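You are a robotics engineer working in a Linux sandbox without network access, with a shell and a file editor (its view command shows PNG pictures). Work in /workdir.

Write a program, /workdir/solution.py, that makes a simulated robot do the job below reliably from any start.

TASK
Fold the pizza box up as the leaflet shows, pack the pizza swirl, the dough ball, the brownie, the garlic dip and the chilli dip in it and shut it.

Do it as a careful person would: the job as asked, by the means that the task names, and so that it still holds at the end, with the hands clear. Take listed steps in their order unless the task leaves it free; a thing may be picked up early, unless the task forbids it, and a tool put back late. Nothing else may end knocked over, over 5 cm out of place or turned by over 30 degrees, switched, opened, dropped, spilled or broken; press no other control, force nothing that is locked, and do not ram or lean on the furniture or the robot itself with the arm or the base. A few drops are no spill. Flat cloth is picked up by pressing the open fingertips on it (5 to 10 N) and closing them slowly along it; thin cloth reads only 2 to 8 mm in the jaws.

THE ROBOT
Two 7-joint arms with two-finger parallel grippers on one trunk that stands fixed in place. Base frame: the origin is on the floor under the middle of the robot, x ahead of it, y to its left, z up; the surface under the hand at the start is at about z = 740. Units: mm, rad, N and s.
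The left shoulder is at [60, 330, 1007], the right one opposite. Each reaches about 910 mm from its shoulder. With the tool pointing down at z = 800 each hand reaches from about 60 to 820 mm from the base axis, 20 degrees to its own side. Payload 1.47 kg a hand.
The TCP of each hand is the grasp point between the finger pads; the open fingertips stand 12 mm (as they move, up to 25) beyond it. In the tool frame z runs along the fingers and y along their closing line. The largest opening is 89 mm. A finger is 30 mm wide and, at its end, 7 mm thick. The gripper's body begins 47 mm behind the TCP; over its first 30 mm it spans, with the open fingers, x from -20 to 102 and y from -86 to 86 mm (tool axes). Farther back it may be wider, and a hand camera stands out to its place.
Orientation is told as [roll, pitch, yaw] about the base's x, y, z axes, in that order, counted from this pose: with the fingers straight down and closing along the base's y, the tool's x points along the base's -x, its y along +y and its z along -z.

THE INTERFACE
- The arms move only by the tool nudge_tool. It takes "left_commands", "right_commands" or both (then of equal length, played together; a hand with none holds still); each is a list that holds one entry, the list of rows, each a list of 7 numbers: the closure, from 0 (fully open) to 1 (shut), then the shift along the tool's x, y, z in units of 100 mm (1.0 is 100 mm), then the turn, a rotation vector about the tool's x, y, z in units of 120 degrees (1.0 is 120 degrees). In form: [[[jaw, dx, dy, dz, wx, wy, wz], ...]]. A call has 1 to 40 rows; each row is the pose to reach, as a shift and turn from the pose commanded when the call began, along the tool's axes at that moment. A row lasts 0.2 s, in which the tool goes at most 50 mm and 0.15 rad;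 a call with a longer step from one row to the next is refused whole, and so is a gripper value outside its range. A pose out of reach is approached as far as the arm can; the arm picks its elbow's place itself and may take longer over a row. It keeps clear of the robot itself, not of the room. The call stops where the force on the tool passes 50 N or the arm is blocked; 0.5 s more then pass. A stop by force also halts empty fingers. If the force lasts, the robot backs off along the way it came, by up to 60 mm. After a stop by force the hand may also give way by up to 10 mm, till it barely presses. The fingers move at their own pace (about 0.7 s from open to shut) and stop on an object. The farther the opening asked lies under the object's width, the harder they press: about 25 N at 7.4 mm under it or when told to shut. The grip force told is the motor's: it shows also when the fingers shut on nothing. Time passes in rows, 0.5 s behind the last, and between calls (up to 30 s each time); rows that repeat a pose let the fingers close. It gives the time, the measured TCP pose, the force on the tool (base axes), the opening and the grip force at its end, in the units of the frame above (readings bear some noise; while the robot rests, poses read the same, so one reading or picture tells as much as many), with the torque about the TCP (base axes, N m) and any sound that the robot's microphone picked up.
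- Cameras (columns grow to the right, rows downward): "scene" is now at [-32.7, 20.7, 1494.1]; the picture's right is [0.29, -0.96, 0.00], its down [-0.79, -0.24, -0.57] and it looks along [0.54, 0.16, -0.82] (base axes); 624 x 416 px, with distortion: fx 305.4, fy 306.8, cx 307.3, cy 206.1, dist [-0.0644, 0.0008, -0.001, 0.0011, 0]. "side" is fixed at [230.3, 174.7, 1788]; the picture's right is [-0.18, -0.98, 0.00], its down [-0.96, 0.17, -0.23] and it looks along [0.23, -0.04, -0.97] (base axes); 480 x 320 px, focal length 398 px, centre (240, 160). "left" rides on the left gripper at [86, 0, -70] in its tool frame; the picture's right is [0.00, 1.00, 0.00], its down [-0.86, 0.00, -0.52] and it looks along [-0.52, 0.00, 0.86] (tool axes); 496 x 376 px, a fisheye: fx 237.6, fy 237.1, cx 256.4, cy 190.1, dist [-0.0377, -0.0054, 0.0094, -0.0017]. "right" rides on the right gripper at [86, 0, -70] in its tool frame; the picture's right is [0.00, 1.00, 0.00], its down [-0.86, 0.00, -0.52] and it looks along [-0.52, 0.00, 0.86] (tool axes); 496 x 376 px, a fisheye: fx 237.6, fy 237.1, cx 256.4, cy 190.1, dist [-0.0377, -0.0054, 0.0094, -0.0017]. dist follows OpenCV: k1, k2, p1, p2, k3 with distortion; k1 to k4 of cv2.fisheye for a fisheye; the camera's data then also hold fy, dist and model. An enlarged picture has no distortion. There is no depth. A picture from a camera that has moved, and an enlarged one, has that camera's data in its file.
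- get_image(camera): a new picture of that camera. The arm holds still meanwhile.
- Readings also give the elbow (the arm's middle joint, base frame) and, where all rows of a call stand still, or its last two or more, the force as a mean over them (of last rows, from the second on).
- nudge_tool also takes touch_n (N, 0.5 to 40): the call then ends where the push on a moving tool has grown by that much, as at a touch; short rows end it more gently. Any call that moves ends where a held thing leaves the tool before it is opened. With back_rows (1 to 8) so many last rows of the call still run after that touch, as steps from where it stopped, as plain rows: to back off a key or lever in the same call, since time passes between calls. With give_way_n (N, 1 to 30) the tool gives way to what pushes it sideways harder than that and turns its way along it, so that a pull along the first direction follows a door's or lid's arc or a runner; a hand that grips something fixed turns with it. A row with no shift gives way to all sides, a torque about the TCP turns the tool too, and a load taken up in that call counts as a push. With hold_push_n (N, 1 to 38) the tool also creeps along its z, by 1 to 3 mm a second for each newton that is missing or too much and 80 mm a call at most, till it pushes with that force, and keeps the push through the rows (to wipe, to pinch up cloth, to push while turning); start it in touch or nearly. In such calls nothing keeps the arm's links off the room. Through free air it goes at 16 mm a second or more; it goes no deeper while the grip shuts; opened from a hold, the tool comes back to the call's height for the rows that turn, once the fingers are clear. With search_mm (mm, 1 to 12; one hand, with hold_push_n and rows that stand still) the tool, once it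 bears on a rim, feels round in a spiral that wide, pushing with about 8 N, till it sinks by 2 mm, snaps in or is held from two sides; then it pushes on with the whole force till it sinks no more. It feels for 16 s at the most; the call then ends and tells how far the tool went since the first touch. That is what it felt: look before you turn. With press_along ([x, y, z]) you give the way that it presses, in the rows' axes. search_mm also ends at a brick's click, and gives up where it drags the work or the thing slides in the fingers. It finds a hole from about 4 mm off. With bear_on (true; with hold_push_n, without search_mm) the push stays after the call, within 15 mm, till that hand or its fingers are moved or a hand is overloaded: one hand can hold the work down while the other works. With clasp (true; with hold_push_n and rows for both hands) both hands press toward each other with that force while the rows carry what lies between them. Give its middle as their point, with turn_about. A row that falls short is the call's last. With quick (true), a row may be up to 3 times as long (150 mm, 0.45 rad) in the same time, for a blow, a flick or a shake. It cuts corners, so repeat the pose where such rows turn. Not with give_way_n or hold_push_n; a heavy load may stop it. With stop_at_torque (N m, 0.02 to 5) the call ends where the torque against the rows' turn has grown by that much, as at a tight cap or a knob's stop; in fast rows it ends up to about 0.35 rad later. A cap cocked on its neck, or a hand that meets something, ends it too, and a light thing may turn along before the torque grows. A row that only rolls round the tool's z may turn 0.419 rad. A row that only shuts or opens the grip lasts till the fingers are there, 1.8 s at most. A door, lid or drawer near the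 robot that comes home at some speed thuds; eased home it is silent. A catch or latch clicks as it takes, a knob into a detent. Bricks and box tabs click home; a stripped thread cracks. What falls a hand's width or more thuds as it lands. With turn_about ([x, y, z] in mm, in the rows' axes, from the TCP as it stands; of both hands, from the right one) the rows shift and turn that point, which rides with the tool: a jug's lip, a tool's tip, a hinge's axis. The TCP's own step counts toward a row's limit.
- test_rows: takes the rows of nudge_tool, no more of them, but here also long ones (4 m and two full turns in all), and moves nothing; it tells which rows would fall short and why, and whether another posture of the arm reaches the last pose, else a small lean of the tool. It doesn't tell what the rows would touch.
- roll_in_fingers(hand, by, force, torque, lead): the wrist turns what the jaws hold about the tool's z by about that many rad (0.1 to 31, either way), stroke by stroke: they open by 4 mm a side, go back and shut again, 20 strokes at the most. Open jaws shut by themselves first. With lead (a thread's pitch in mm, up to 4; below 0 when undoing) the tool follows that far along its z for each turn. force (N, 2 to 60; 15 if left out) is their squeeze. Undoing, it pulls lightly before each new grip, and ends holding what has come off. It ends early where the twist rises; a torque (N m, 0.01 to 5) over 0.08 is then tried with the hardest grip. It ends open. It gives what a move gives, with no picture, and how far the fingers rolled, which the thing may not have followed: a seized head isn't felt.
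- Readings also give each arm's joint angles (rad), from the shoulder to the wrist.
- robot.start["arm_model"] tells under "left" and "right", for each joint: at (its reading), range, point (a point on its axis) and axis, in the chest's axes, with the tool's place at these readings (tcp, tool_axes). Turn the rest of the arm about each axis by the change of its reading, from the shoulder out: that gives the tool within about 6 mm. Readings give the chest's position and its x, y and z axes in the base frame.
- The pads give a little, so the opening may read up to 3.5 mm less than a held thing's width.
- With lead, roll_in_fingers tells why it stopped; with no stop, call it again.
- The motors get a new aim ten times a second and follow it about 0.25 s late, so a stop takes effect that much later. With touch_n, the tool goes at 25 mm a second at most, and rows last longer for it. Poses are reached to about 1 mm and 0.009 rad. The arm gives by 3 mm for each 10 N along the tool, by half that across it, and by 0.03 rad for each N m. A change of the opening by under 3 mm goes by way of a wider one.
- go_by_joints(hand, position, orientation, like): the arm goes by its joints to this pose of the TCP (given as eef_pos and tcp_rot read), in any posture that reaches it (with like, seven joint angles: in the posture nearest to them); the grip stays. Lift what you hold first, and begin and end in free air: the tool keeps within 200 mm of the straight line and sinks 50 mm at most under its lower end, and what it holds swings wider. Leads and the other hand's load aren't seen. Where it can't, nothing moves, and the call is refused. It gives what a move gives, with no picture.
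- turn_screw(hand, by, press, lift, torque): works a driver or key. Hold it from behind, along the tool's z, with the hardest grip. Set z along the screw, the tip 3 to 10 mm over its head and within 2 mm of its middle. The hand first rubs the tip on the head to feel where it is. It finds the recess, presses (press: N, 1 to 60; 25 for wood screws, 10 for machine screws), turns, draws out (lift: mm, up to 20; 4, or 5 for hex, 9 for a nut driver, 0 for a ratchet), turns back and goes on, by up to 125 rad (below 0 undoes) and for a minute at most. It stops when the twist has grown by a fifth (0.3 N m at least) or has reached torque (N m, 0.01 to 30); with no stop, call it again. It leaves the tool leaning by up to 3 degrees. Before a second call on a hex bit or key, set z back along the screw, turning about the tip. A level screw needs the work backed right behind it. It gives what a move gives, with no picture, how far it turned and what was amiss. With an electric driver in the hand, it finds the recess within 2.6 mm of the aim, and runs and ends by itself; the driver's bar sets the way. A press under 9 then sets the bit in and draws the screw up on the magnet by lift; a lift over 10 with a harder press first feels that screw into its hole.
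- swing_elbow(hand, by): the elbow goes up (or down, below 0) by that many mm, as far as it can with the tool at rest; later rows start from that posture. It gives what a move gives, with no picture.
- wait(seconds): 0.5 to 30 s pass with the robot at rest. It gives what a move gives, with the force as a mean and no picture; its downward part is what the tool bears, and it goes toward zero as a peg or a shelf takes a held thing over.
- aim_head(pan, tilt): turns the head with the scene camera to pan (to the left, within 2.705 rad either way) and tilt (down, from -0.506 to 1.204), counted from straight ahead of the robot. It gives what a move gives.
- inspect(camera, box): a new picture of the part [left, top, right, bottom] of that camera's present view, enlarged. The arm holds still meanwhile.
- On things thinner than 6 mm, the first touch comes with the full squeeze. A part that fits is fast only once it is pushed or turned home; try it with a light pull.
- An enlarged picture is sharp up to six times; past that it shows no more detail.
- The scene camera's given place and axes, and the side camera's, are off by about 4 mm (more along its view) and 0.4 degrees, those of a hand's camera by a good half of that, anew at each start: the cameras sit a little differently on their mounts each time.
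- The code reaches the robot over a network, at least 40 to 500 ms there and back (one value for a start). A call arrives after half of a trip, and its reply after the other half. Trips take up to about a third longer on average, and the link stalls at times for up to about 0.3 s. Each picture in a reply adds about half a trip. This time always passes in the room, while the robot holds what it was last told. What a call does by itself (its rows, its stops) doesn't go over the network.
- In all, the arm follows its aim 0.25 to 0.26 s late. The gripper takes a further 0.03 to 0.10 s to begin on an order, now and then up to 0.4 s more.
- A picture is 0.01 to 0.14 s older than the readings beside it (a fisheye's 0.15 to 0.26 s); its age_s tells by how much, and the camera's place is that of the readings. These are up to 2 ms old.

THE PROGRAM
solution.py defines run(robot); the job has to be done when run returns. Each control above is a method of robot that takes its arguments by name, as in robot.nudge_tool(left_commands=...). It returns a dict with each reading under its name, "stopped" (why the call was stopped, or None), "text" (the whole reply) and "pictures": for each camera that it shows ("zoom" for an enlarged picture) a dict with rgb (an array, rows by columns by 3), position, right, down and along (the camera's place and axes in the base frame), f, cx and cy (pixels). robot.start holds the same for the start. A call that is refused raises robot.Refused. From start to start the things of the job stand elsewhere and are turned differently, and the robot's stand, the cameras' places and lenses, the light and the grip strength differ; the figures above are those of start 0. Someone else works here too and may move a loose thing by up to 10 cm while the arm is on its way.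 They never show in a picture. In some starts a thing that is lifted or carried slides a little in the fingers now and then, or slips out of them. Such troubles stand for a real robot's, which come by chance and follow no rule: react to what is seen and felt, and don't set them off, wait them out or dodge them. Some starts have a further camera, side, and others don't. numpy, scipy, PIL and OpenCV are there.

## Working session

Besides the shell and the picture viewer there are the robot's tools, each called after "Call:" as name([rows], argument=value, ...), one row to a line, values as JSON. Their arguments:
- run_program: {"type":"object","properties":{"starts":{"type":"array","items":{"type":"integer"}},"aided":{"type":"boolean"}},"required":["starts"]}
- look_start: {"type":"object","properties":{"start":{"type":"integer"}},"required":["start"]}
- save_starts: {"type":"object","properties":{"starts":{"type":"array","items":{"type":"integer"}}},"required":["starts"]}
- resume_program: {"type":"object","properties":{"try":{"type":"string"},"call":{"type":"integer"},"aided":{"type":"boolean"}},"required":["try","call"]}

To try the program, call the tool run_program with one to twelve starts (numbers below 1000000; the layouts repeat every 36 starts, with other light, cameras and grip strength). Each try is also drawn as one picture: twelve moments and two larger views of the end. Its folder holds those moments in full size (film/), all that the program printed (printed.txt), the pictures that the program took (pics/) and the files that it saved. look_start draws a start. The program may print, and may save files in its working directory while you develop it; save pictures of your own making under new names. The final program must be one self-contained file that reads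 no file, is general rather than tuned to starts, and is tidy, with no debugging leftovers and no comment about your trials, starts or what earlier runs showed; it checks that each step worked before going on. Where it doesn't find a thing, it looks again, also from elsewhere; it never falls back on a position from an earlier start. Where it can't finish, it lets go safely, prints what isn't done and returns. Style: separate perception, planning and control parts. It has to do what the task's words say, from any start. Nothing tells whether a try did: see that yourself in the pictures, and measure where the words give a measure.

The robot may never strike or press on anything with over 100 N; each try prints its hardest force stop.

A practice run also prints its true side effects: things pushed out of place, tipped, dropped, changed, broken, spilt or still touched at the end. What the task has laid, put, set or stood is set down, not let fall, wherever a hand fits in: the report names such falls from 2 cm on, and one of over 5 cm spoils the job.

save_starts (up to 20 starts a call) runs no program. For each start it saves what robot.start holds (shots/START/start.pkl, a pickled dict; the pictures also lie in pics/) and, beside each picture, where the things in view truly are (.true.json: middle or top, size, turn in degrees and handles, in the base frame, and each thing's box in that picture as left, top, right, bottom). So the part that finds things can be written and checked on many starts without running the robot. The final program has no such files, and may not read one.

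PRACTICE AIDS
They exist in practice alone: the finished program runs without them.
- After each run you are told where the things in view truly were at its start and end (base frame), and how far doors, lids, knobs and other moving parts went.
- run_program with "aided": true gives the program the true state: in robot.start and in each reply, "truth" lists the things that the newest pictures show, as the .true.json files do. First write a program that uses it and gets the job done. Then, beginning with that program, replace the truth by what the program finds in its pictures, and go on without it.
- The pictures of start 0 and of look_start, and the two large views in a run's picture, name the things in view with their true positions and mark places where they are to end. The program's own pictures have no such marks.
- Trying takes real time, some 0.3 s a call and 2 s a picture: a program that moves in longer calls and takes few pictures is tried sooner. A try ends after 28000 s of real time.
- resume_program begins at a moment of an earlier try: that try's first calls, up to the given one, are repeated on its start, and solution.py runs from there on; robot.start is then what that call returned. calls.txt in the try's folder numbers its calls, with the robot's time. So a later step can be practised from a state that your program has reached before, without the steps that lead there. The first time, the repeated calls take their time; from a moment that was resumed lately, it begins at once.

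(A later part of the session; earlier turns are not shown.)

```bash
cd /workdir; cat src/p4_job*
```

```text
# =============================================================================================
# The job
# =============================================================================================

Step = namedtuple("Step", "words needs action")

ATTEMPTS = 5


class Job:
    """The steps in the leaflet's order, each checked before the next begins."""

    def __init__(self, robot):
        self.robot = robot
        self.arms = {hand: ArmModel(robot.start, hand) for hand in HANDS}
        self.eyes = Eyes(robot, self.arms)
        self.hands = Hands(robot, self.arms, self.eyes)
        self.attempt, self.holding, self.lifted, self.locked = 0, None, set(), False
        self.sightings, self.packed = {}, []

    def steps(self):
        def folding(crease, *needs):
            return Step(f"fold up the {crease.name}", crease_needs(crease, *needs), partial(self.fold, crease))

        return [
            Step("find the blank", None, self.survey),
            folding(FAR_SIDE, PANELS, 60, 150),
            folding(NEAR_SIDE, PANELS, 50),
            *(Step(f"fold in the {name}", ear_needs(name), partial(self.fold_ear, name)) for name in EARS),
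            Step("fold up the front wall", front_needs(), self.raise_front),
            Step("lock the front wall over the ears", None, self.lock_front),
            Step("get the lid's edge off the table", crease_needs(FLAP, TRAY, 42), self.lift_flap),
            Step("fold up the back wall", crease_needs(BACK_WALL, TRAY, 42), self.fold_back),
            folding(FAR_WING, TRAY, 58),
            folding(FLAP, TRAY, 42),
            folding(NEAR_WING, TRAY, 45),
            *(Step(f"pack the {name}", packing_needs(), partial(self.pack, name)) for name in FOODS),
            Step("shut the lid", packing_needs(), self.shut)]

    def perform(self, step, later):
        """Does a step. After a setback it backs out, looks, and begins the step again."""
        for self.attempt in range(ATTEMPTS):
            try:
                if self.attempt:
                    self.back_out()
                    if self.eyes.room:
                        self.look()
                if step.needs:
                    self.make_room([s.needs for s in (step, *later) if s.needs])
                self.hands.raise_elbows()
                return step.action()
            except Trouble as trouble:
                if self.attempt == ATTEMPTS - 1:
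                    raise
                print(f"Trying again to {step.words}: {trouble}")

    def back_out(self):
        """Sets down what is carried and takes both hands off the work."""
        hands = self.hands
        for hand in HANDS:
            hands.take_aim(hand, loaded=True)
        if hands.carrying:
            hands.set_down()
        hands.raise_elbows()
        for hand in set(HANDS) - hands.pressing:
            hands.back_out(hand)
        self.release()

    # ---- Looking ----

    def in_box_frame(self, p):
        """A pose that is given in base axes."""
        frame = self.eyes.frame
        return pose(frame.from_base(p[:3] + TABLE_Z * Z), p[3] - frame.yaw, vec(*p[4:6], 0) @ frame.axes, p[6])

    def survey(self):
        """Finds the blank, then views it with each hand from two opposite sides to calibrate the cameras."""
        eyes = self.eyes
        views = eyes.find_blank()
        for pan in (0.3, -0.3, 0.9):
            if views is None:
                self.robot.aim_head(pan=pan, tilt=0.95)
                views = eyes.find_blank()
        if views is None:
            raise Trouble("no flat pizza box is in sight")
        x, y = np.clip(eyes.frame.x - 30, 380, 520), np.clip(eyes.frame.y, 50, 220)
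        for yaw in (-90, -180, -270):
            self.hands.move(rest=1, **{hand: [self.in_box_frame(pose((x, y + dy, 210), yaw, opening=FULL_OPENING))]
                                       for hand, dy in (("left", 190), ("right", -230))})
            views += [eyes.view(camera) for camera in (HANDS + ("scene",))]
        if not eyes.calibrate(views + eyes.box_views(())):
            raise Trouble("the pictures of the blank do not agree")

    def look(self):
        """Measures where the box is; if that fails, looks again with the hands raised."""
        hands = self.hands
        free = [hand for hand in HANDS if hand not in hands.pressing]
        views = self.eyes.locate(free, held=bool(hands.pressing))
        if views is None:
            hands.move(rest=1, **{hand: [changed(hands.aimed(hand), height=190)] for hand in free})
            views = self.eyes.locate()
        if views is None:
            raise Trouble("the box is not where it can be seen")
        return views

    def hover(self, **spots):
        """Brings hands over the free box, and makes sure that it is still there."""
        self.hands.travel(**{hand: changed(spot, height=max(spot[2], 90)) for hand, spot in spots.items()})
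        self.hands.raise_elbows()
        before = self.eyes.frame
        self.look()
        if self.eyes.frame.gap(before) > 25:
            raise Trouble("the box has moved")

    def check_angle(self, name, least, lowest=0):
        seen = self.eyes.angle_range(self.look(), name, lowest)
        print('   angle', name, seen)
        if seen[0] < least:
            raise Trouble(f"the {name} does not stay up")

    # ---- Placing and holding the box ----

    def make_room(self, needs):
        """Slides the box if its place does not suit the first of these needs."""
        eyes, hands = self.eyes, self.hands

        def spare(frame):
            return leeway(eyes.room, self.arms, needs[0], frame.origin[None], frame.yaw)[0]

        if spare(eyes.frame) > -7:
            return
        goal = choose_place(eyes.room, self.arms, needs, eyes.frame)
        print('   place', round(spare(eyes.frame)), vec(goal.x, goal.y, goal.yaw), round(spare(goal)))
        if spare(eyes.frame) > spare(goal) - 6:
            return
        self.release()
        for tolerance in (14, 18, 30):
            if self.locked:
                hands.travel(right=CLEAR_OF_LID)
                self.hover(left=changed(PULL_GRIP, opening=36))
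                hands.pull(goal)
            else:
                self.hover(**DRAG_SPOTS)
                hands.drag(goal)
            eyes.frame = goal
            self.look()
            if eyes.frame.gap(goal) < tolerance and (tolerance > 20 or spare(eyes.frame) > min(0, spare(goal)) - 5):
                return
        raise Trouble("the box does not slide")

    def hold(self, hold, toward=0 * Z, aside=None):
        """Has a hand press the card down, and lean on it `toward` the other hand so that it will not slide."""
        hands = self.hands
        if self.holding is not hold:
            self.release()
            hands.travel(**{OTHER[hold.hand]: hold.aside if aside is None else aside})
            way = lid_arc(range(55, 4, -10)) if hold is LID_BY_LEFT else [changed(hold.spot, shift=25 * Z)]
            self.hover(**{hold.hand: way[0]})
            self.holding, self.eyes.lid_down = hold, hold is LID_BY_LEFT
            hands.move(step=10 if hold is LID_BY_LEFT else 30, **{hold.hand: way})
        hands.hold_down(hold.hand, hold.spot, hold.force * Z - 6 * toward)

    def release(self):
        hands, pressing = self.hands, list(self.hands.pressing)
        if self.eyes.lid_down:
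            hands.travel(right=CLEAR_OF_LID)
        hands.let_go(*pressing)
        if self.eyes.lid_down:
            hands.move(step=6, left=lid_arc(range(8, 57, 8)))
        elif pressing:
            hands.move(**{hand: [changed(hands.aimed(hand), height=95)] for hand in pressing})
        self.holding, self.eyes.lid_down = None, False

    # ---- Folding ----

    def lift(self, crease, angles=(8, 20, 34, 48)):
        """Holds the card and gets a panel's edge off the table, pressing harder after each slip."""
        eyes = self.eyes
        self.hold(crease.hold, crease.out)
        if crease.name in self.lifted:
            self.look()
            self.hands.travel(**{crease.hand: crease.beside(12, 25)})
            return
        self.hands.travel(**{crease.hand: crease.beside(8, 90, 6)})
        self.look()
        overhangs = eyes.room.inland(eyes.frame.to_base(crease.hinge + crease.length * crease.out)) < 0
        eyes.mark({crease.name: 20})
        reached = self.hands.lift_edge(crease, angles, 13 + min(self.attempt, 3), overhangs)
        if reached is None or reached >= angles[-2]:
            self.lifted.add(crease.name)
        if reached != angles[-1]:
            raise Trouble(f"the {crease.name}'s edge is not on the pad")

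    def check_lifted(self, crease, name, least):
        """Looks whether a fold has taken; if not, the panel counts as flat again."""
        self.lifted.discard(crease.name)
        self.check_angle(name, least)

    def fold(self, crease):
        self.lift(crease)
        resistance = self.hands.bend_over(crease, crease.over + min(3 * self.attempt, 6))
        self.eyes.mark({crease.name: 0.66 * crease.over - 10})
        print('   resistance', round(resistance, 1))
        self.check_lifted(crease, crease.name, crease.least)

    def fold_ear(self, name):
        hands, hand = self.hands, OTHER[EARS[name].hand]
        down, inward, out = ear_path(name)
        self.hold(EARS[name])
        hands.travel(85, **{hand: down[0]})
        hands.move(step=25, **{hand: down[1:]})
        hands.move(step=8, rest=2, **{hand: inward})
        hands.wait(5)
        print('   resistance', round(np.linalg.norm(hands.force(hand, mean=True)), 1))
        hands.move(step=15, **{hand: out})
        self.eyes.mark({name: 88})
        self.check_angle(name, -12, lowest=-50)

    def raise_front(self):
        hands = self.hands
        self.lift(INNER_WALL, (8, 20, 34, 46, 57))
        under, up, away = front_raise_path()
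        hands.move(step=8, left=under)
        self.eyes.mark({"front wall": 42, "wall top": 10, "inner wall": 14})
        hands.move(step=8, rest=2, left=up)
        hands.move(step=12, left=away)
        self.check_lifted(INNER_WALL, "front wall", 20)

    def lock_front(self):
        """The left hand rolls the inner wall over and keeps it there; the right presses the tabs into their slots."""
        hands = self.hands
        catch, roll = front_roll_path()
        self.hold(TRAY_BY_RIGHT, 0.5 * Y)
        hands.travel(75, left=catch[0])
        hands.move(step=8, rest=1, left=catch[1:])
        clicks = hands.clicks
        hands.move(step=4, rest=3, left=roll)
        hands.move(step=4, rest=3, left=[changed(ROUND_FRONT_WALL, opening=11), ROUND_FRONT_WALL])
        self.release()
        hands.travel(right=changed(ON_FRONT_WALL, shift=6 * Z))
        for depth in range(0, 25, 3):
            hands.move(step=2, rest=1, right=[changed(ON_FRONT_WALL, shift=-depth * Z)])
            print('   seat', depth, hands.measured('right')[:3].round(1), hands.force('right').round(1), hands.force('left').round(1), hands.opening('left'), hands.clicks - clicks)
            if hands.clicks >= clicks + 2 or hands.force("right")[2] > 38:
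                break
        hands.move(step=10, right=[changed(ON_FRONT_WALL, height=70), changed(ON_FRONT_WALL, (-20, -60, 130))])
        hands.move(step=15, left=[changed(ROUND_FRONT_WALL, opening=40), changed(ROUND_FRONT_WALL, height=90, opening=40)])
        hands.move(left=[pose((0, 190, 130), -180, opening=60)])
        if hands.clicks == clicks:
            raise Trouble("the tabs did not click into their slots")
        self.eyes.mark({"front wall": 90, "wall top": 86, "inner wall": 94, "far side": 89, "near side": 89,
                        "far front ear": 90, "near front ear": 90}, firm=True)
        self.check_angle("front wall", 76)
        self.locked = True

    def lift_flap(self):
        """Bends the flap up a little, so that a pad gets under the lid."""
        self.lift(FLAP)

    def fold_back(self):
        """Raises the back wall by the lid, and lays it back as far as it will go."""
        hands, eyes, crease = self.hands, self.eyes, BACK_WALL
        self.hold(crease.hold, aside=CLEAR_OF_LID)
        hands.travel(right=FLAP.beside(12, 90))
        self.look()
        hands.move(step=25, right=[FLAP.beside(12, 25)])
        hands.move(step=8, right=[FLAP.beside(9, 5), FLAP.beside(-5, 5), FLAP.beside(-10, 12), crease.behind(12)])
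        eyes.mark({"back wall": 22, "lid": 7})
        hands.move(step=16, rest=10, right=crease.sweep(16, crease.over))
        hands.move(step=20, right=crease.sweep(crease.over, 22) + [changed(crease.behind(22), shift=-45 * Y)])
        self.check_angle("back wall", 10)

    # ---- Packing ----

    def notice(self, views, around, radius):
        """Notes the foods that these pictures show near a base-frame point, and gives their names."""
        found = {name: find_food(views, self.eyes.tints, name, around, radius) for name in FOODS if name not in self.packed}
        self.sightings.update({name: sighting for name, sighting in found.items() if sighting})
        return [name for name in found if found[name]]

    def grasp_for(self, name):
        frame = self.eyes.frame
        obstacles = [(s.point, FOODS[n].length / 2) for n, s in self.sightings.items() if n != name]
        obstacles += [(point, 5) for point in frame.to_base(TRAY_WALLS)]
        return choose_grasp(name, self.sightings[name], self.arms["left"].shoulder, obstacles, self.eyes.room.wall)

    def over_food(self, name, grasp, height):
        return self.in_box_frame(gripping((*self.sightings[name].point[:2], height), grasp.yaw, grasp.tilt, grasp.width + 20))

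    def search_food(self, name):
        """Looks for a food from above, from one place after the other."""
        eyes = self.eyes
        for x, y in ((430, eyes.room.wall - 200), (600, eyes.room.wall - 200), (eyes.frame.x - 50, eyes.frame.y)):
            self.hands.travel(left=self.in_box_frame(pose((x, y, 190), -180, opening=FULL_OPENING)))
            self.hands.wait(0.5)
            if name in self.notice([eyes.view("left"), eyes.view("scene")], vec(x + 60, y + 60), 280):
                return
        raise Trouble(f"the {name} is not to be seen")

    def spot_food(self, name):
        """Brings the left hand over a food, till a picture from there shows it where it was expected."""
        for _ in range(4):
            if name not in self.sightings:
                self.search_food(name)
            self.hands.travel(left=self.over_food(name, self.grasp_for(name), 100))
            self.hands.wait(0.5)
            view, expected = self.eyes.view("left"), self.sightings.pop(name).point
            self.notice([view], expected, 130)
            sighting = find_food([view], self.eyes.tints, name, expected, 30)
            if sighting:
                self.sightings[name] = sighting
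                return view
        raise Trouble(f"the {name} is not where it was seen")

    def pick(self, name, view):
        """Feels for the ground beside a food and grips it just above that."""
        hands, grasp = self.hands, self.grasp_for(name)
        hands.travel(left=self.over_food(name, grasp, 48))
        hands.move(step=4, touch=2.5, left=[self.over_food(name, grasp, -2)])
        ground = hands.measured("left")[2] - 15 * sin(abs(grasp.tilt))
        print('   pick', name, self.sightings[name], grasp, round(ground, 1))
        sighting = find_food([view], self.eyes.tints, name, self.sightings[name].point, 10, ground)
        if ground > BOARD + 9 or sighting is None:
            raise Trouble(f"the fingers came down on the {name}")
        self.sightings[name] = sighting
        grip = self.over_food(name, grasp, hands.measured("left")[2] + 5)
        hands.move(left=[grip])
        for squeeze in (3.5, 9):
            hands.move(step=5, rest=3, left=[changed(grip, opening=grasp.width - squeeze)])
            print('     grip', hands.opening('left'), hands.reading["left_finger_force"], hands.force('left').round(1))
            if hands.reading["left_finger_force"] > 5:
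                hands.carrying = True
                return grasp
        raise Trouble(f"the {name} is not between the fingers")

    def lies_well(self, name):
        return fits_in_box(name, *self.eyes.frame.from_base(self.sightings[name].point)[:2], self.contents())

    def contents(self):
        return {name: self.eyes.frame.from_base(self.sightings[name].point)[:2] for name in self.packed}

    def pack(self, name):
        hands, eyes = self.hands, self.eyes
        self.release()
        view = self.spot_food(name)
        if not self.lies_well(name):
            grasp = self.pick(name, view)
            grip, contents = hands.aimed("left"), self.contents()
            hands.move(step=10, left=[changed(grip, shift=15 * Z)])
            hands.move(step=25, left=[changed(grip, height=CARRY_HEIGHT)])
            slot = gripping((*choose_slot(name, contents), CARRY_HEIGHT), -180, grasp.tilt, grip[6])
            hands.move(step=25, left=[slot])
            before = eyes.frame
            self.look()
            self.sightings.update({n: self.sightings[n]._replace(point=eyes.frame.to_base(before.from_base(self.sightings[n].point)))
                                   for n in self.packed})
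            hands.move(step=25, left=[slot])
            hands.move(step=12, left=[changed(slot, height=42)])
            hands.set_down()
            hands.travel(left=pose((-50, 0, 130), -180, opening=FULL_OPENING))
            self.look()
            del self.sightings[name]
            sighting = find_food([eyes.view("left")], eyes.tints, name, eyes.frame.origin, 95, CARD)
            print('     in box', sighting and (eyes.frame.from_base(sighting.point).round(), round(sighting.score, 2)))
            if sighting is None:
                raise Trouble(f"the {name} does not show in the box")
            self.sightings[name] = sighting
            if not self.lies_well(name):
                raise Trouble(f"the {name} lies in the lid's way")
        self.packed.append(name)

    # ---- Shutting ----

    def shut(self):
        hands, eyes = self.hands, self.eyes
        hands.travel(left=pose((0, 135, 90), -180, (0, 45)))
        least, most = eyes.angle_range(self.look(), "back wall", highest=80)
        print('   lid', least, most)
        hands.move(step=15, left=[BEFORE_FRONT_WALL, changed(BEFORE_FRONT_WALL, (0, 102.5, 38))])
        start = max(least - 4, 8)
        hands.travel(170, right=changed(under_lid(start), shift=-45 * Y + 10 * Z))
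        hands.move(step=15, right=[under_lid(a) for a in (start, *np.linspace(start + 8, 90, 9))])
        hands.move(step=10, rest=1, right=LID_LOWERING)
        hands.move(step=15, left=[BEFORE_FRONT_WALL, pose((0, 150, 125), -180, (0, 50), 30)])
        hands.move(step=15, left=[changed(on_flap(25, 62, 23, 50), shift=(0, 12, 12))])
        hands.move(step=4, rest=1, left=FLAP_TUCKING)
        print('   tuck', hands.force('left').round(1), hands.force('right').round(1))
        hands.move(step=6, right=LID_FOLLOWING)
        hands.move(step=8, left=[front_pose((0, 105, 78), 34, 55), front_pose((0, 115, 110), 34, 40)])
        press = pose((0, 66, 100), -180, (0, 20))
        hands.move(step=12, left=[press])
        touched = hands.move(step=4, touch=6, rest=2, left=[changed(press, height=57)])
        print('   press', touched, hands.measured('left')[:3].round(1), hands.force('left').round(1))
        hands.move(step=15, right=[pad_pose((0, -115, 35), -Y, -180, 43, 85), pad_pose((0, -220, 160), -Y, -180, 20, 85)])
        hands.move(step=20, left=[changed(press, height=110), pose((0, 210, 150), -180, opening=FULL_OPENING)])
        eyes.mark({"back wall": 89, "lid": 91, "flap": 88, "far wing": 95, "near wing": 95})
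        views = self.look()
        print('   shut', eyes.angle_range(views, "lid", highest=100), eyes.angle_range(views, "flap", highest=100))


def run(robot):
    job = Job(robot)
    steps = job.steps()
    for i, step in enumerate(steps):
        try:
            job.perform(step, steps[i + 1:])
        except (Trouble, robot.Refused) as trouble:
            print(f"Could not {step.words}: {trouble}")
            print("Not done: " + "; ".join(s.words for s in steps[i:]))
            with suppress(Trouble, robot.Refused):
                job.back_out()
            return
    print("The box is folded, packed and shut.")
```

```bash
cd /workdir; cat src/p1_see*; cat dev/wrap.py dev/build.py dev/log.py
```

```text
# =============================================================================================
# Perception
# =============================================================================================

class View:
    """One picture with its camera. `mounts` holds each camera's estimated mounting error."""

    def __init__(self, camera, picture, reading, arms, mounts):
        self.camera, self.data, self.mounts = camera, picture, mounts
        self.rgb = cv2.GaussianBlur(picture["rgb"].astype(np.float32), (0, 0), 0.7)
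        self.warmth = (self.rgb[..., 0] - self.rgb[..., 2]) / (self.rgb.sum(-1) + 15)
        self.axes = np.array([picture[k] for k in ("right", "down", "along")], float)
        self.position = vec(*picture["position"])
        self.capsules = [c[:3] for c in robot_capsules(arms, reading) if c[3] != camera]

    def rays(self, points):
        error = self.mounts[self.camera]
        return ((points - self.position) @ self.axes.T - error[:3]) @ turn(error[3:], 1)

    def project(self, points):
        x, y, z = np.moveaxis(self.rays(points), -1, 0)
        data = self.data
        if data.get("model") == "fisheye":
            r = np.maximum(np.hypot(x, y), 1e-9)
            t = np.minimum(np.arctan2(r, z), 1.5)
            scale = t * (1 + sum(k * t ** (2 * i + 2) for i, k in enumerate(data["dist"]))) / r
            u, v = x * scale, y * scale
        else:
            u, v = np.clip(x / np.maximum(z, 1), -1.8, 1.8), np.clip(y / np.maximum(z, 1), -1.8, 1.8)
            if "dist" in data:
                k1, k2, p1, p2, k3 = data["dist"]
                r2 = u * u + v * v
                radial = 1 + k1 * r2 + k2 * r2 ** 2 + k3 * r2 ** 3
                u, v = (u * radial + 2 * p1 * u * v + p2 * (r2 + 2 * u * u),
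                        v * radial + p1 * (r2 + 2 * v * v) + 2 * p2 * u * v)
        return np.stack([data["f"] * u + data["cx"], data.get("fy", data["f"]) * v + data["cy"]], -1)

    def pixels_per_mm(self, points):
        return self.data["f"] / np.linalg.norm(points - self.position, axis=-1)

    def sees(self, points):
        """Which points lie in the picture and are not hidden by the robot."""
        size = np.array(self.rgb.shape[1::-1])
        pixels = self.project(points)
        ok = np.all((pixels > 3) & (pixels < size - 4), -1)
        if self.data.get("model") == "fisheye":
            ok &= unit(self.rays(points))[..., 2] > cos(58)
        sight = points - self.position
        length = np.linalg.norm(sight, axis=-1)
        sight = sight / length[..., None]
        for a, b, radius in self.capsules:
            for centre in np.linspace(a, b, int(2 * np.linalg.norm(b - a) / radius) + 2) - self.position:
                depth = np.clip(sight @ centre, 0, length)
                ok &= centre @ centre - 2 * depth * (sight @ centre) + depth ** 2 > radius ** 2
        return ok

    @staticmethod
    def sample(image, pixels):
        grid = pixels.astype(np.float32).reshape(len(pixels), -1, 2)
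        values = cv2.remap(image, grid, None, cv2.INTER_LINEAR, borderMode=cv2.BORDER_REPLICATE)
        return values.reshape(pixels.shape[:-1] + image.shape[2:])

    def cardness(self, frame):
        """A picture that is 1 on brown card and 0 on grey things, scaled by the levels near the box."""
        points = frame.to_base(np.mgrid[-200:200:8, -380:260:8, 2:3].reshape(3, -1).T)
        warmth = self.sample(self.warmth, self.project(points))[self.sees(points)]
        if len(warmth) < 50:
            return np.zeros_like(self.warmth)
        grey = np.percentile(self.warmth[self.rgb.sum(-1) > 100], 10)
        brown = grey + 0.18
        for _ in range(3):
            warm = warmth > (grey + brown) / 2
            grey = np.median(warmth[~warm]) if (~warm).sum() > 20 else grey
            brown = np.median(warmth[warm]) if warm.sum() > 20 else brown
        return (self.warmth - grey) / max(brown - grey, 0.12)

    def colours(self, points):
        """log(R/B), log(R/G) and the log of the brightness at these points."""
        r, g, b = np.moveaxis(np.log(self.sample(self.rgb, self.project(points)) + 4), -1, 0)
        return np.stack([r - b, r - g, (r + g + b) / 3], -1)

    def silhouette(self, frame, angles, names):
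        mask, places = np.zeros(self.warmth.shape, np.uint8), folded(angles)
        for name in names:
            for height in (0, CARD):
                pixels = self.project(frame.to_base(placed(places, name, PANELS[name].rim + height * Z)))
                cv2.fillPoly(mask, [np.round(pixels * 8).astype(np.int32)], 255, shift=3)
        return mask


def table_grid(xs, ys, height):
    """Base-frame points of a level grid; rows run along x."""
    return np.stack(np.broadcast_arrays(xs[:, None], ys[None, :], TABLE_Z + height), -1).astype(float)


def search_box(views, angles, guess, yaws, radius):
    """Coarse pose of the box: its shadow on the table plane is matched to where the card shows."""
    step, half = 4.0, 420
    xs = guess.x + np.arange(-half - radius, half + radius + 1, step)
    ys = guess.y + np.arange(-half - radius, half + radius + 1, step)
    grid, places = table_grid(xs, ys, CARD), folded(angles)
    evidence = [((2 * np.clip(v.sample(v.cardness(guess), v.project(grid)), 0, 1) - 1) * v.sees(grid)).astype(np.float32)
                for v in views]
    best = (-np.inf, guess)
    for yaw in yaws:
        frame, score = Frame(guess.x, guess.y, yaw), 0
        for view, seen in zip(views, evidence):
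            shape = np.zeros((int(2 * half / step) + 1,) * 2, np.float32)
            for name, panel in PANELS.items():
                points = frame.to_base(placed(places, name, panel.rim + CARD * Z))
                drop = np.maximum(view.position[2] - points[:, 2:], 20)
                shadow = view.position + (points - view.position) * (view.position[2] - TABLE_Z - CARD) / drop
                cells = (shadow - frame.origin + half)[:, 1::-1] / step
                cv2.fillPoly(shape, [np.round(cells).astype(np.int32)], 1)
            score = score + cv2.matchTemplate(seen, 2 * shape - cv2.dilate(shape, np.ones((11, 11))), cv2.TM_CCORR)
        i, j = np.unravel_index(np.argmax(score), score.shape)
        if score[i, j] > best[0]:
            best = (score[i, j], Frame(xs[i] + half, ys[j] + half, yaw))
    return best[1]


Edges = namedtuple("Edges", "view points normals pixels weights expected")


def match_edges(view, frame, angles, firm, gate):
    """Finds in the picture the outline of the firm panels, within `gate` mm of where it is expected."""
    places, cardness = folded(angles), view.cardness(frame)
    low, high, outer, ahead = (np.concatenate([placed(places, n, offset(PANELS[n])) for n in firm]) for offset in (
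        lambda p: p.rim, lambda p: p.rim + CARD * Z, lambda p: p.rim + p.normal,
        lambda p: p.rim + np.cross(Z, p.normal)))
    at_low, at_high, at_outer, at_ahead = (view.project(frame.to_base(p)) for p in (low, high, outer, ahead))
    normals = unit(at_ahead - at_low)[:, ::-1] * (1, -1)
    normals *= np.sign(np.sum(normals * (at_outer - at_low), 1))[:, None]
    upper = (np.sum(normals * (at_high - at_low), 1) > 0)[:, None]
    points, pixels = np.where(upper, high, low), np.where(upper, at_high, at_low)
    scale = view.pixels_per_mm(frame.to_base(points))
    span = np.maximum(2.5 * scale, 2.0)

    def along(image, offsets):
        return view.sample(image, pixels[:, None] + normals[:, None] * offsets[..., None])

    loose = view.silhouette(frame, angles, [n for n in PANELS if n not in firm])
    clear = view.sample(cv2.distanceTransform(255 - loose, cv2.DIST_L2, 3), pixels) > 10 * scale
    keep = along(view.silhouette(frame, angles, firm), span[:, None] * vec(0.7, 1.5, 3)).max(1) < 128
    keep &= clear & view.sees(frame.to_base(points))
    offsets = np.maximum(gate * scale, 1.5)[:, None] * np.linspace(-1, 1, 25)
    level = along(cardness, offsets) - 0.5
    falls = (level[:, :-1] > 0) & (level[:, 1:] <= 0)
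    falls &= (along(cardness, offsets - span[:, None]) > 0.65)[:, :-1]
    falls &= (along(cardness, offsets + span[:, None]) < 0.35)[:, 1:]
    i, k = np.arange(len(points)), np.argmin(np.where(falls, np.abs(offsets[:, :-1]), np.inf), 1)
    share = level[i, k] / np.maximum(level[i, k] - level[i, k + 1], 1e-6)
    found = pixels + normals * (offsets[i, k] + share * (offsets[i, k + 1] - offsets[i, k]))[:, None]
    ok = keep & falls.any(1)
    return Edges(view, points[ok], normals[ok], found[ok], 1 / np.hypot(0.4, 0.5 * scale[ok]), keep.sum())


def fit_box(views, angles, firm, guess, calibrate=False):
    """The pose that lays the model's outline on the pictures' edges, or None where they don't bear it out.

    With `calibrate`, the mounting errors of the cameras are fitted along with it.
    """
    mounts = views[0].mounts
    cameras = sorted({v.camera for v in views}) if calibrate else []
    spread = np.concatenate([[30, 30, 10]] + [vec(3, 3, 3, 0.3, 0.3, 0.3) * (0.6 if c in HANDS else 1) for c in cameras])
    prior = np.r_[guess.x, guess.y, guess.yaw, np.zeros(6 * len(cameras))]
    values = np.concatenate([prior[:3]] + [mounts[c] for c in cameras])

    def misfit(trial, matches):
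        for i, camera in enumerate(cameras):
            mounts[camera] = trial[3 + 6 * i:9 + 6 * i]
        frame = Frame(*trial[:3])
        errors = np.concatenate([np.sum((m.view.project(frame.to_base(m.points)) - m.pixels) * m.normals, 1) * m.weights
                                 for m in matches])
        return np.r_[errors / (1 + errors ** 2 / 2) ** 0.25 / 3, (trial - prior) / spread]

    for gate in (14, 8, 4, 2.5):
        matches = [match_edges(v, Frame(*values[:3]), angles, firm, gate) for v in views]
        result = least_squares(misfit, values, args=(matches,), x_scale=spread, max_nfev=12)
        values = result.x
    misfit(values, matches)
    doubt = np.sqrt(np.diag(np.linalg.inv(result.jac[:, :3].T @ result.jac[:, :3])))
    share = sum(len(m.points) for m in matches) / max(1, sum(m.expected for m in matches))
    return Frame(*values[:3]) if share > 0.45 and max(doubt[0], doubt[1], 3 * doubt[2]) < 1.0 else None


def possible_angles(views, frame, angles, name, candidates):
    """The candidate angles at which a panel would not cover anything that shows as bare table."""
    pictures = [v.cardness(frame) for v in views]
    bare = []
    for angle in candidates:
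        places = folded({**angles, name: angle})
        parts = [name] if "side" in name else [n for n in carried_by(name) if "wing" not in n or n == name]
        points = frame.to_base(np.concatenate([placed(places, n, PANELS[n].face) for n in parts]))
        misses = np.any([(v.sample(c, v.project(points)) < 0.3) & v.sees(points) for v, c in zip(views, pictures)], 0)
        bare.append(misses.mean())
    return candidates[np.array(bare) < min(bare) + 0.02]


def blur(image, sigma):
    return cv2.GaussianBlur(image, (0, 0), sigma)


def ramp(values, zero, one):
    return np.clip((values - zero) / (one - zero), 0, 1)


def flat_depth(frame, points):
    """How deep points of the table lie inside the flat blank's outline; negative outside."""
    cell, corner = 2.0, vec(-200, -430)
    mask = np.zeros((200, 350), np.uint8)
    for panel in PANELS.values():
        cv2.fillPoly(mask, [np.round((panel.outline - corner)[:, ::-1] / cell).astype(np.int32)], 1)
    mask = cv2.morphologyEx(mask, cv2.MORPH_CLOSE, np.ones((5, 5)))
    depth = cv2.distanceTransform(mask, cv2.DIST_L2, 3) - cv2.distanceTransform(1 - mask, cv2.DIST_L2, 3)
    return cell * View.sample(depth, (frame.from_base(points)[..., :2] - corner)[..., ::-1] / cell)


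def table_tints(views, frame):
    """For each camera, the colour of the bare table around the flat blank."""
    points = frame.to_base(np.mgrid[-190:190:5, -400:240:5, 0:1].reshape(3, -1).T)
    points = points[np.abs(flat_depth(frame, points) + 20) < 14]
    return {camera: np.median(np.concatenate([v.colours(points)[v.sees(points)] for v in views if v.camera == camera]), 0)
            for camera in {v.camera for v in views}}


class Room:
    """The table's near edge, the wall at its left end and what stands on it, seen while the blank lies flat."""

    CELL = 4.0

    def __init__(self, views, frame, tints):
        self.xs, self.ys = np.arange(80, 1000, self.CELL), np.arange(-600, 800, self.CELL)
        grid = table_grid(self.xs, self.ys, 0)
        depth = flat_depth(frame, grid)
        seen = [cv2.erode(v.sees(grid).astype(np.uint8), np.ones((3, 3))) > 0 for v in views]
        colours = [blur(v.colours(grid) - tints[v.camera], 0.8) for v in views]
        self.edge, self.slope = self.find_edge(seen, colours, depth, frame)
        self.wall = self.find_wall(views)
        plain, odd = np.zeros(depth.shape), np.zeros(depth.shape)
        for visible, colour in zip(seen, colours):
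            table = np.hypot(colour[..., 0], colour[..., 1]) < 0.045
            card = np.hypot(colour[..., 0] - 0.52, colour[..., 1] - 0.2) < 0.12
            between = (np.abs(colour[..., 1] - 0.385 * colour[..., 0]) < 0.03) & (colour[..., 0] < 0.6)
            usual = np.where(np.abs(depth) < 9, between, np.where(depth > 0, card, table))
            plain += visible & usual
            odd += visible & ~usual
        blocked = ((odd > 1.5 * plain) & (self.inland(grid) > 12)).astype(np.uint8)
        blocked = cv2.morphologyEx(blocked, cv2.MORPH_OPEN, np.ones((4, 4)))
        self.blocked = cv2.morphologyEx(blocked, cv2.MORPH_CLOSE, np.ones((7, 7)))
        self.distance = self.CELL * (cv2.distanceTransform(1 - self.blocked, cv2.DIST_L2, 5)
                                     - cv2.distanceTransform(self.blocked, cv2.DIST_L2, 5))

    def find_edge(self, seen, colours, depth, frame):
        """The farthest long line short of the blank's middle at which the picture turns from dark to light."""
        usable = [visible & (depth < -8) for visible in seen]
        rise = sum(ok * np.clip(np.gradient(c[..., 2], axis=0), 0, 0.08) for ok, c in zip(usable, colours))
        rise = (rise / np.maximum(sum(usable), 1)).astype(np.float32)
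        slopes, starts = np.linspace(-0.2, 0.2, 41), np.arange(100, frame.x - 20, 2.0)
        rows = (starts[:, None, None] + slopes[:, None] * self.ys - self.xs[0]) / self.CELL
        score = View.sample(rise, np.stack(np.broadcast_arrays(np.arange(len(self.ys)), rows), -1)).sum(-1)
        slope = np.argmax(score.max(0))
        line = score[:, slope]
        peaks = (line > 0.5 * line.max()) & (line >= np.roll(line, 1)) & (line >= np.roll(line, -1))
        return starts[peaks][-1], slopes[slope]

    def find_wall(self, views):
        """The y of the dark joint between the table and the wall; far off if there is none."""
        ys = np.arange(400, 900, 2.0)
        grid = table_grid(self.edge + np.arange(30, 500, 8.0), ys, 0)
        dips = []
        for view in views:
            hidden = ~view.sees(grid)
            light = np.ma.median(np.ma.array(view.colours(grid)[..., 2], mask=hidden | (hidden.mean(0) > 0.7)), axis=0)
            dips.append((np.minimum(light[:-36], light[36:]) - light[18:-18]).filled(0))
        dip = np.maximum(dips, 0).sum(0)
        return ys[18 + np.argmax(dip)] + 6 if dip.max() > 0.1 else ys[-1]

    def inland(self, points):
        """How far points lie beyond the table's near edge."""
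        return points[..., 0] - self.edge - self.slope * points[..., 1]

    def clearance(self, points):
        """How far points lie from the nearest thing on the table."""
        i = np.clip(np.round((points[..., 0] - self.xs[0]) / self.CELL).astype(int), 0, len(self.xs) - 1)
        j = np.clip(np.round((points[..., 1] - self.ys[0]) / self.CELL).astype(int), 0, len(self.ys) - 1)
        return self.distance[i, j]


Sighting = namedtuple("Sighting", "point yaw score")


def food_likeness(name, colour, cell):
    """How much each pixel looks like the top of this food, or like the rim of this dip."""
    if name in ("pizza swirl", "dough ball"):
        colour = blur(colour, 2 / cell)
    warm, red, light = np.moveaxis(colour, -1, 0)
    redder_than_card = red - 0.385 * warm
    if name == "pizza swirl":
        return ramp(warm, 0.62, 0.85) * ramp(red, 0.28, 0.36)
    if name == "dough ball":
        return ramp(warm, 0.54, 0.66) * ramp(redder_than_card, 0.025, -0.005) * ramp(red, 0.17, 0.21)
    if name == "brownie":
        dark, on_card = ramp(light - blur(light, 40 / cell), -0.15, -0.4), ramp(blur(warm, 40 / cell), 0.3, 0.4)
        return ramp(redder_than_card, 0.03, 0.07) * np.maximum(dark, on_card * ramp(redder_than_card, 0.4, 0.3))
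    return ramp(-red, 0.02, 0.14) if name == "garlic dip" else ramp(redder_than_card, 0.06, 0.2)


def food_pattern(name, yaw, cell):
    """A filter that adds up what belongs to the food and takes off what lies beside it."""
    food = FOODS[name]
    x, y = cell * np.mgrid[-int(44 / cell):int(44 / cell) + 1, -int(44 / cell):int(44 / cell) + 1]
    beyond = np.hypot(x, y) - food.length / 2
    if name == "brownie":
        beyond = np.maximum(abs(x * cos(yaw) + y * sin(yaw)) - food.length / 2,
                            abs(y * cos(yaw) - x * sin(yaw)) - food.width / 2)
    own = ramp(beyond, 0, -2) * (ramp(beyond, -7, -5) if "dip" in name else 1)
    beside = ramp(beyond, -1, 1) * (beyond < 8) + ((beyond < -9) if "dip" in name else 0)
    return (own / own.sum() - beside / beside.sum()).astype(np.float32)


def find_food(views, tints, name, around, radius, ground=BOARD):
    """The best sighting of a food within `radius` of a base-frame point, or None."""
    cell, food = 1.0 if radius < 100 else 2.0, FOODS[name]
    xs, ys = (c + np.arange(-radius - 45, radius + 46, cell) for c in around[:2])
    grid = table_grid(xs, ys, ground + food.height * (1 if "dip" in name else 0.55))
    likeness, weight = 0, 1e-6
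    for view in views:
        sharpness = view.sees(grid) * view.pixels_per_mm(grid) ** 2
        likeness = likeness + sharpness * food_likeness(name, view.colours(grid) - tints[view.camera], cell)
        weight = weight + sharpness
    likeness = (likeness / weight).astype(np.float32)
    best = None
    for yaw in (range(0, 180, 3 if radius < 100 else 15) if name == "brownie" else [0]):
        score = cv2.filter2D(likeness, -1, food_pattern(name, yaw, cell), borderType=cv2.BORDER_CONSTANT)
        score[np.hypot(grid[..., 0] - around[0], grid[..., 1] - around[1]) > radius] = 0
        i, j = np.unravel_index(np.argmax(score), score.shape)
        if score[i, j] > (best.score if best else 0.42):
            best = Sighting(grid[i, j], yaw, score[i, j])
    return best


class Eyes:
    """Takes the pictures and keeps track of the box: its pose and the angles of its creases."""

    def __init__(self, robot, arms):
        self.robot, self.arms, self.reading = robot, arms, robot.start
        self.mounts = {camera: np.zeros(6) for camera in ("scene",) + HANDS}
        self.frame, self.angles, self.firm, self.lid_down = Frame(450, 100, 0), {}, list(PANELS), False
        self.tints, self.room, self.scene = {}, None, None

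    def view(self, camera):
        picture = self.robot.get_image(camera=camera)["pictures"][camera]
        view = View(camera, picture, self.reading, self.arms, self.mounts)
        if camera == "scene":
            self.scene = view
        return view

    def close_up(self, points):
        """An enlarged scene picture that holds these base-frame points."""
        size = np.array(self.scene.rgb.shape[1::-1])
        pixels = self.scene.project(points)
        half = size / 2 * np.clip(np.max(np.ptp(pixels, axis=0) / size) * 1.15, 0.17, 1)
        middle = np.clip((pixels.min(0) + pixels.max(0)) / 2, half, size - half)
        reply = self.robot.inspect(camera="scene", box=[int(v) for v in np.r_[middle - half, middle + half]])
        return View("scene", reply["pictures"]["zoom"], self.reading, self.arms, self.mounts)

    def model(self):
        """The creases' angles and the panels that can be measured by. Pressing the lid flat may tip the tray up."""
        if self.lid_down and "back wall" in self.angles:
            return {**self.angles, "back wall": 0, "lid": 0}, [n for n in carried_by("lid") if n == "lid" or n not in self.angles]
        return self.angles, self.firm

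    def box_views(self, hands=HANDS):
        angles, firm = self.model()
        outline = np.concatenate([placed(folded(angles), name, PANELS[name].rim) for name in firm])
        return [self.close_up(self.frame.to_base(outline))] + [self.view(hand) for hand in hands]

    def find_blank(self):
        """Searches the table for the flat blank; tells whether it was found."""
        views = [self.view(camera) for camera in self.mounts]
        guess = search_box(views, {}, self.frame, np.arange(-88, 89, 4), 360)
        frame = fit_box(views, {}, self.firm, guess, calibrate=True)
        self.frame = frame or self.frame
        return views if frame else None

    def calibrate(self, views):
        """Fits the cameras' mounts to pictures of the flat blank, and maps the table around it."""
        frame = fit_box(views, {}, self.firm, self.frame, calibrate=True)
        if frame:
            self.frame, self.tints = frame, table_tints(views, frame)
            self.room = Room(views, frame, self.tints)
        return frame is not None

    def locate(self, cameras=HANDS, held=False):
        """Measures the box's pose anew and gives the pictures.

        A box that is held down keeps its pose if too little of it shows. A free one is searched for; None if in vain.
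        """
        views = self.box_views(cameras)
        frame = fit_box(views, *self.model(), self.frame)
        if held and (frame is None or frame.gap(self.frame) > 25):
            return views
        if frame is None:
            wide = [self.view("scene")] + views[1:]
            guess = search_box(wide, self.angles, self.frame, self.frame.yaw + np.arange(-42, 43, 3), 140)
            frame = fit_box(wide, self.angles, self.firm, guess)
        self.frame = frame or self.frame
        return views if frame else None

    def angle_range(self, views, name, lowest=0, highest=130):
        """The least and the greatest angle at which the pictures allow a panel to stand."""
        allowed = possible_angles(views, self.frame, self.model()[0], name, np.arange(lowest, highest + 1, 2))
        return allowed.min(), allowed.max()

    def mark(self, angles, firm=False):
        """Notes new angles of creases, and whether those panels stand exactly enough to measure the box by."""
        self.angles.update(angles)
        moved = [n for name in angles for n in carried_by(name)]
        self.firm = [n for n in self.firm if n not in moved] + (list(angles) if firm else [])


# ================= development wrapper =================
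import pickle, base64, zlib, traceback, time as _time
np.set_printoptions(precision=1, suppress=True, linewidth=220)
SHORT={'left side':'Fs','right side':'Ns','left front ear':'Ffe','right front ear':'Nfe','left back ear':'Fbe','right back ear':'Nbe','front wall':'f1','wall top':'f2','inner wall':'f3','back wall':'k1','lid':'k2','lid flap':'k3','left lid wing':'Fw','right lid wing':'Nw'}
_print=print; _out=open('out.txt','w')
def print(*a):
    import re
    _out.write(re.sub(r'np\.\w+\(([^()]*)\)',r'\1',' '.join(map(str,a)))+'\n'); _out.flush()
    if str(a[0]).startswith(('FAILED','END')): _print(*a)
    if str(a[0]).startswith('Trying'): _print(a[0][16:110])
class Spy:
    def __init__(s, robot, n=0):
        s._r=robot; s.n=n; s.start=robot.start; s.Refused=robot.Refused; s.T={}; s.job=None; s.log=open('calls_log.txt','w'); s.t=robot.start['t']; s.note(robot.start)
    def note(s,r):
        s.t=r.get('t',s.t)
        for t in r.get('truth') or []: s.T[t['name'].replace('pizza box ','')]=t
    def angles(s):
        return ' '.join('%s=%.0f'%(v,s.T[k]['now']) for k,v in SHORT.items() if k in s.T and abs(s.T[k]['now'])>.7)
    def __getattr__(s,name):
        f=getattr(s._r,name)
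        def call(**k):
            try: r=f(**k)
            except s.Refused as e:
                print('REFUSED',name,e); raise
            s.n+=1; s.note(r)
            if name in('nudge_tool','wait','go_by_joints','swing_elbow'):
                who=traceback.extract_stack()[:-1]; who='>'.join(f.name for f in who if f.name not in('run','send','<lambda>','<module>','<genexpr>','_run_module_as_main','_run_code','run_path','_run_module_code','move'))[-60:]
                o='%d t=%.0f %s'%(s.n,s.t,who)
                if s.job:
                    H=s.job.hands; old=H.reading; H.reading=r
                    for h in HANDS:
                        if h+'_commands' in k or h in H.pressing:
                            m=H.measured(h); o+=' | %s%s n%d %s y%.0f l%s w%.1f F%s'%(h[0].upper(),'' if h+'_commands' in k else '(still)',len(k.get(h+'_commands',[[]])[0]),m[:3],m[3],m[4:6].round(),m[6],H.force(h))+' e%d,%d,%d'%tuple(r[h+'_elbow'])
                    H.reading=old
                notes=[l for l in r['text'].split('\n') if any(w in l for w in('out of reach','heard','leant','stopped','short'))]
                o+=' '+s.angles() if r.get('truth') else ''
                s.log.write(o+''.join('\n      ! '+l[:260] for l in notes)+'\n'); s.log.flush()
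                for l in notes:
                    if 'out of reach' in l or 'leant' in l or 'thud' in l: print('   !!',s.n,who[-30:],l[:200])
            return r
        return call
_locate=Eyes.locate; LOOKS=[]
def locate(self,*a,**k):
    old=self.frame; v=_locate(self,*a,**k); s=self.robot; f=self.frame; b=s.T.get('pizza box')
    o='  look#%d t=%.0f %s moved %s'%(s.n,s.t,vec(f.x,f.y,f.yaw) if v else 'FAILED',vec(f.x-old.x,f.y-old.y,f.yaw-old.yaw))
    if b: o+=' err %s tilt %s %s'%(vec(f.x-b['centre'][0],f.y-b['centre'][1],wrap(f.yaw-b['yaw']-180)),b['tilt'],s.angles())
    print(o); s.log.write(o+'\n')
    import hashlib,copy
    LOOKS.append(dict(n=s.n,reading={k:x for k,x in self.reading.items() if k!='pictures'},frame=(f.x,f.y,f.yaw),angles=dict(self.angles),firm=list(self.firm),mounts=copy.deepcopy(self.mounts),truth=copy.deepcopy(s.T),
        views=[(x.camera,hashlib.md5(np.ascontiguousarray(x.data['rgb']).tobytes()).hexdigest()) for x in v or []]))
    pickle.dump(LOOKS,open('looks.pkl','wb'))
    return v
Eyes.locate=locate
def snapshot(job,spy,i):
    e,h=job.eyes,job.hands
    plain=lambda o,skip:{k:v for k,v in o.__dict__.items() if k not in skip}
    d=dict(step=i,n=spy.n,arms={k:a.__dict__ for k,a in job.arms.items()},eyes=plain(e,('robot','arms','frame','room','scene','reading')),frame=(e.frame.x,e.frame.y,e.frame.yaw),room=e.room and e.room.__dict__,
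           hands=plain(h,('robot','arms','eyes','reading')),holding=next((k for k,v in globals().items() if v is job.holding and isinstance(v,Hold)),None),sightings={k:tuple(v) for k,v in job.sightings.items()},job=plain(job,('robot','arms','eyes','hands','sightings','holding')),reading={k:v for k,v in h.reading.items() if k not in('pictures',)})
    open('state_%d.bin'%i,'wb').write(zlib.compress(pickle.dumps(d)))
def run(robot):
    st=STATE and pickle.loads(zlib.decompress(base64.b64decode(STATE)))
    spy=Spy(robot,st['n'] if st else 0); first=0
    if st:
        class A(ArmModel):
            def __init__(s,start,hand): s.__dict__.update(st['arms'][hand])
        globals()['ArmModel']=A; spy.start=st['reading']
    job=Job(spy); spy.job=job
    if st:
        first=st['step']; job.eyes.__dict__.update(st['eyes']); job.eyes.frame=Frame(*st['frame']); job.hands.__dict__.update(st['hands']); job.__dict__.update(st['job']); job.holding=globals().get(st['holding']); job.sightings={k:Sighting(*v) for k,v in st['sightings'].items()}
        job.eyes.room=Room.__new__(Room); job.eyes.room.__dict__=st['room']; job.eyes.view('scene')
    t0=_time.time()
    try:
        steps=job.steps()
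        for i,step in enumerate(steps):
            if i<first: continue
            if i>first or not st: snapshot(job,spy,i)
            if i>=STOP: break
            print('== %d %s (call %d, t=%.0f, real %.0f)'%(i,step.words,spy.n,spy.t,_time.time()-t0)); spy.log.write('== %d %s\n'%(i,step.words))
            job.perform(step,steps[i+1:])
        print('END t=%.0f'%spy.t,spy.angles())
    except Exception as e:
        print('FAILED call',spy.n,repr(e)[:300],'@',' > '.join('%s:%d'%(f.name,f.lineno) for f in traceback.extract_tb(e.__traceback__)[1:]),spy.angles())
        for c in('scene','left','right'): job.eyes.view(c)
        with suppress(Trouble): job.back_out()
"""build.py [stop=N] [from=RUN:STEP] [final] [extra=FILE]"""
import sys,base64,pickle,zlib,glob
a=dict((x.split('=')+[1])[:2] for x in sys.argv[1:])
src=''.join(open(f'/workdir/src/{n}.py').read() for n in('p0_model','p1_see','p2_plan','p3_ctl','p4_job'))
if 'final' not in a:
    st=None
    if 'from' in a:
        r,k=a['from'].split(':'); f=glob.glob(f'/workdir/runs/{r}*/state_{k}.bin')[0]; b=open(f,'rb').read(); st=base64.b64encode(b).decode()
        print(f,'resume at call',pickle.loads(zlib.decompress(b))['n'])
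    src+=open('/workdir/dev/wrap.py').read()+f'\nSTOP={a.get("stop",99)}\nSTATE={st!r}\n'
    if 'extra' in a: src+=open(a['extra']).read()
open('/workdir/solution.py','w').write(src); compile(src,'s','exec'); print(len(src.split('\n')),'lines')
"""log.py RUN FROM TO : compact call log"""
import sys,re,glob
d=glob.glob(f'/workdir/runs/{sys.argv[1]}')[0]; a,b=int(sys.argv[2]),int(sys.argv[3]); keys=sys.argv[4:]; n=0
for l in open(d+'/calls_log.txt'):
    m=re.match(r'\s*(?:look#)?(\d+) t=',l)
    if m: n=int(m.group(1))
    if a<=n<=b:
        l=re.sub(r'\b([A-Za-z]\w{1,2})=(-?\d+) ?',lambda m:m.group(0) if m.group(1) in keys else '',l.rstrip()); l=re.sub(r'\[ +','[',re.sub(r'(?<=\S) +',' ',l)); l=re.sub(r'^(\d+) t=\d+ \S*?(\w+>\w+) ',r'\1 \2 ',l)
        print(l.replace('. ',' ').replace('.]',']')[:250])
```

```bash
cd /workdir; python dev/build.py && python -c "import solution"
```

```text
1775 lines
```

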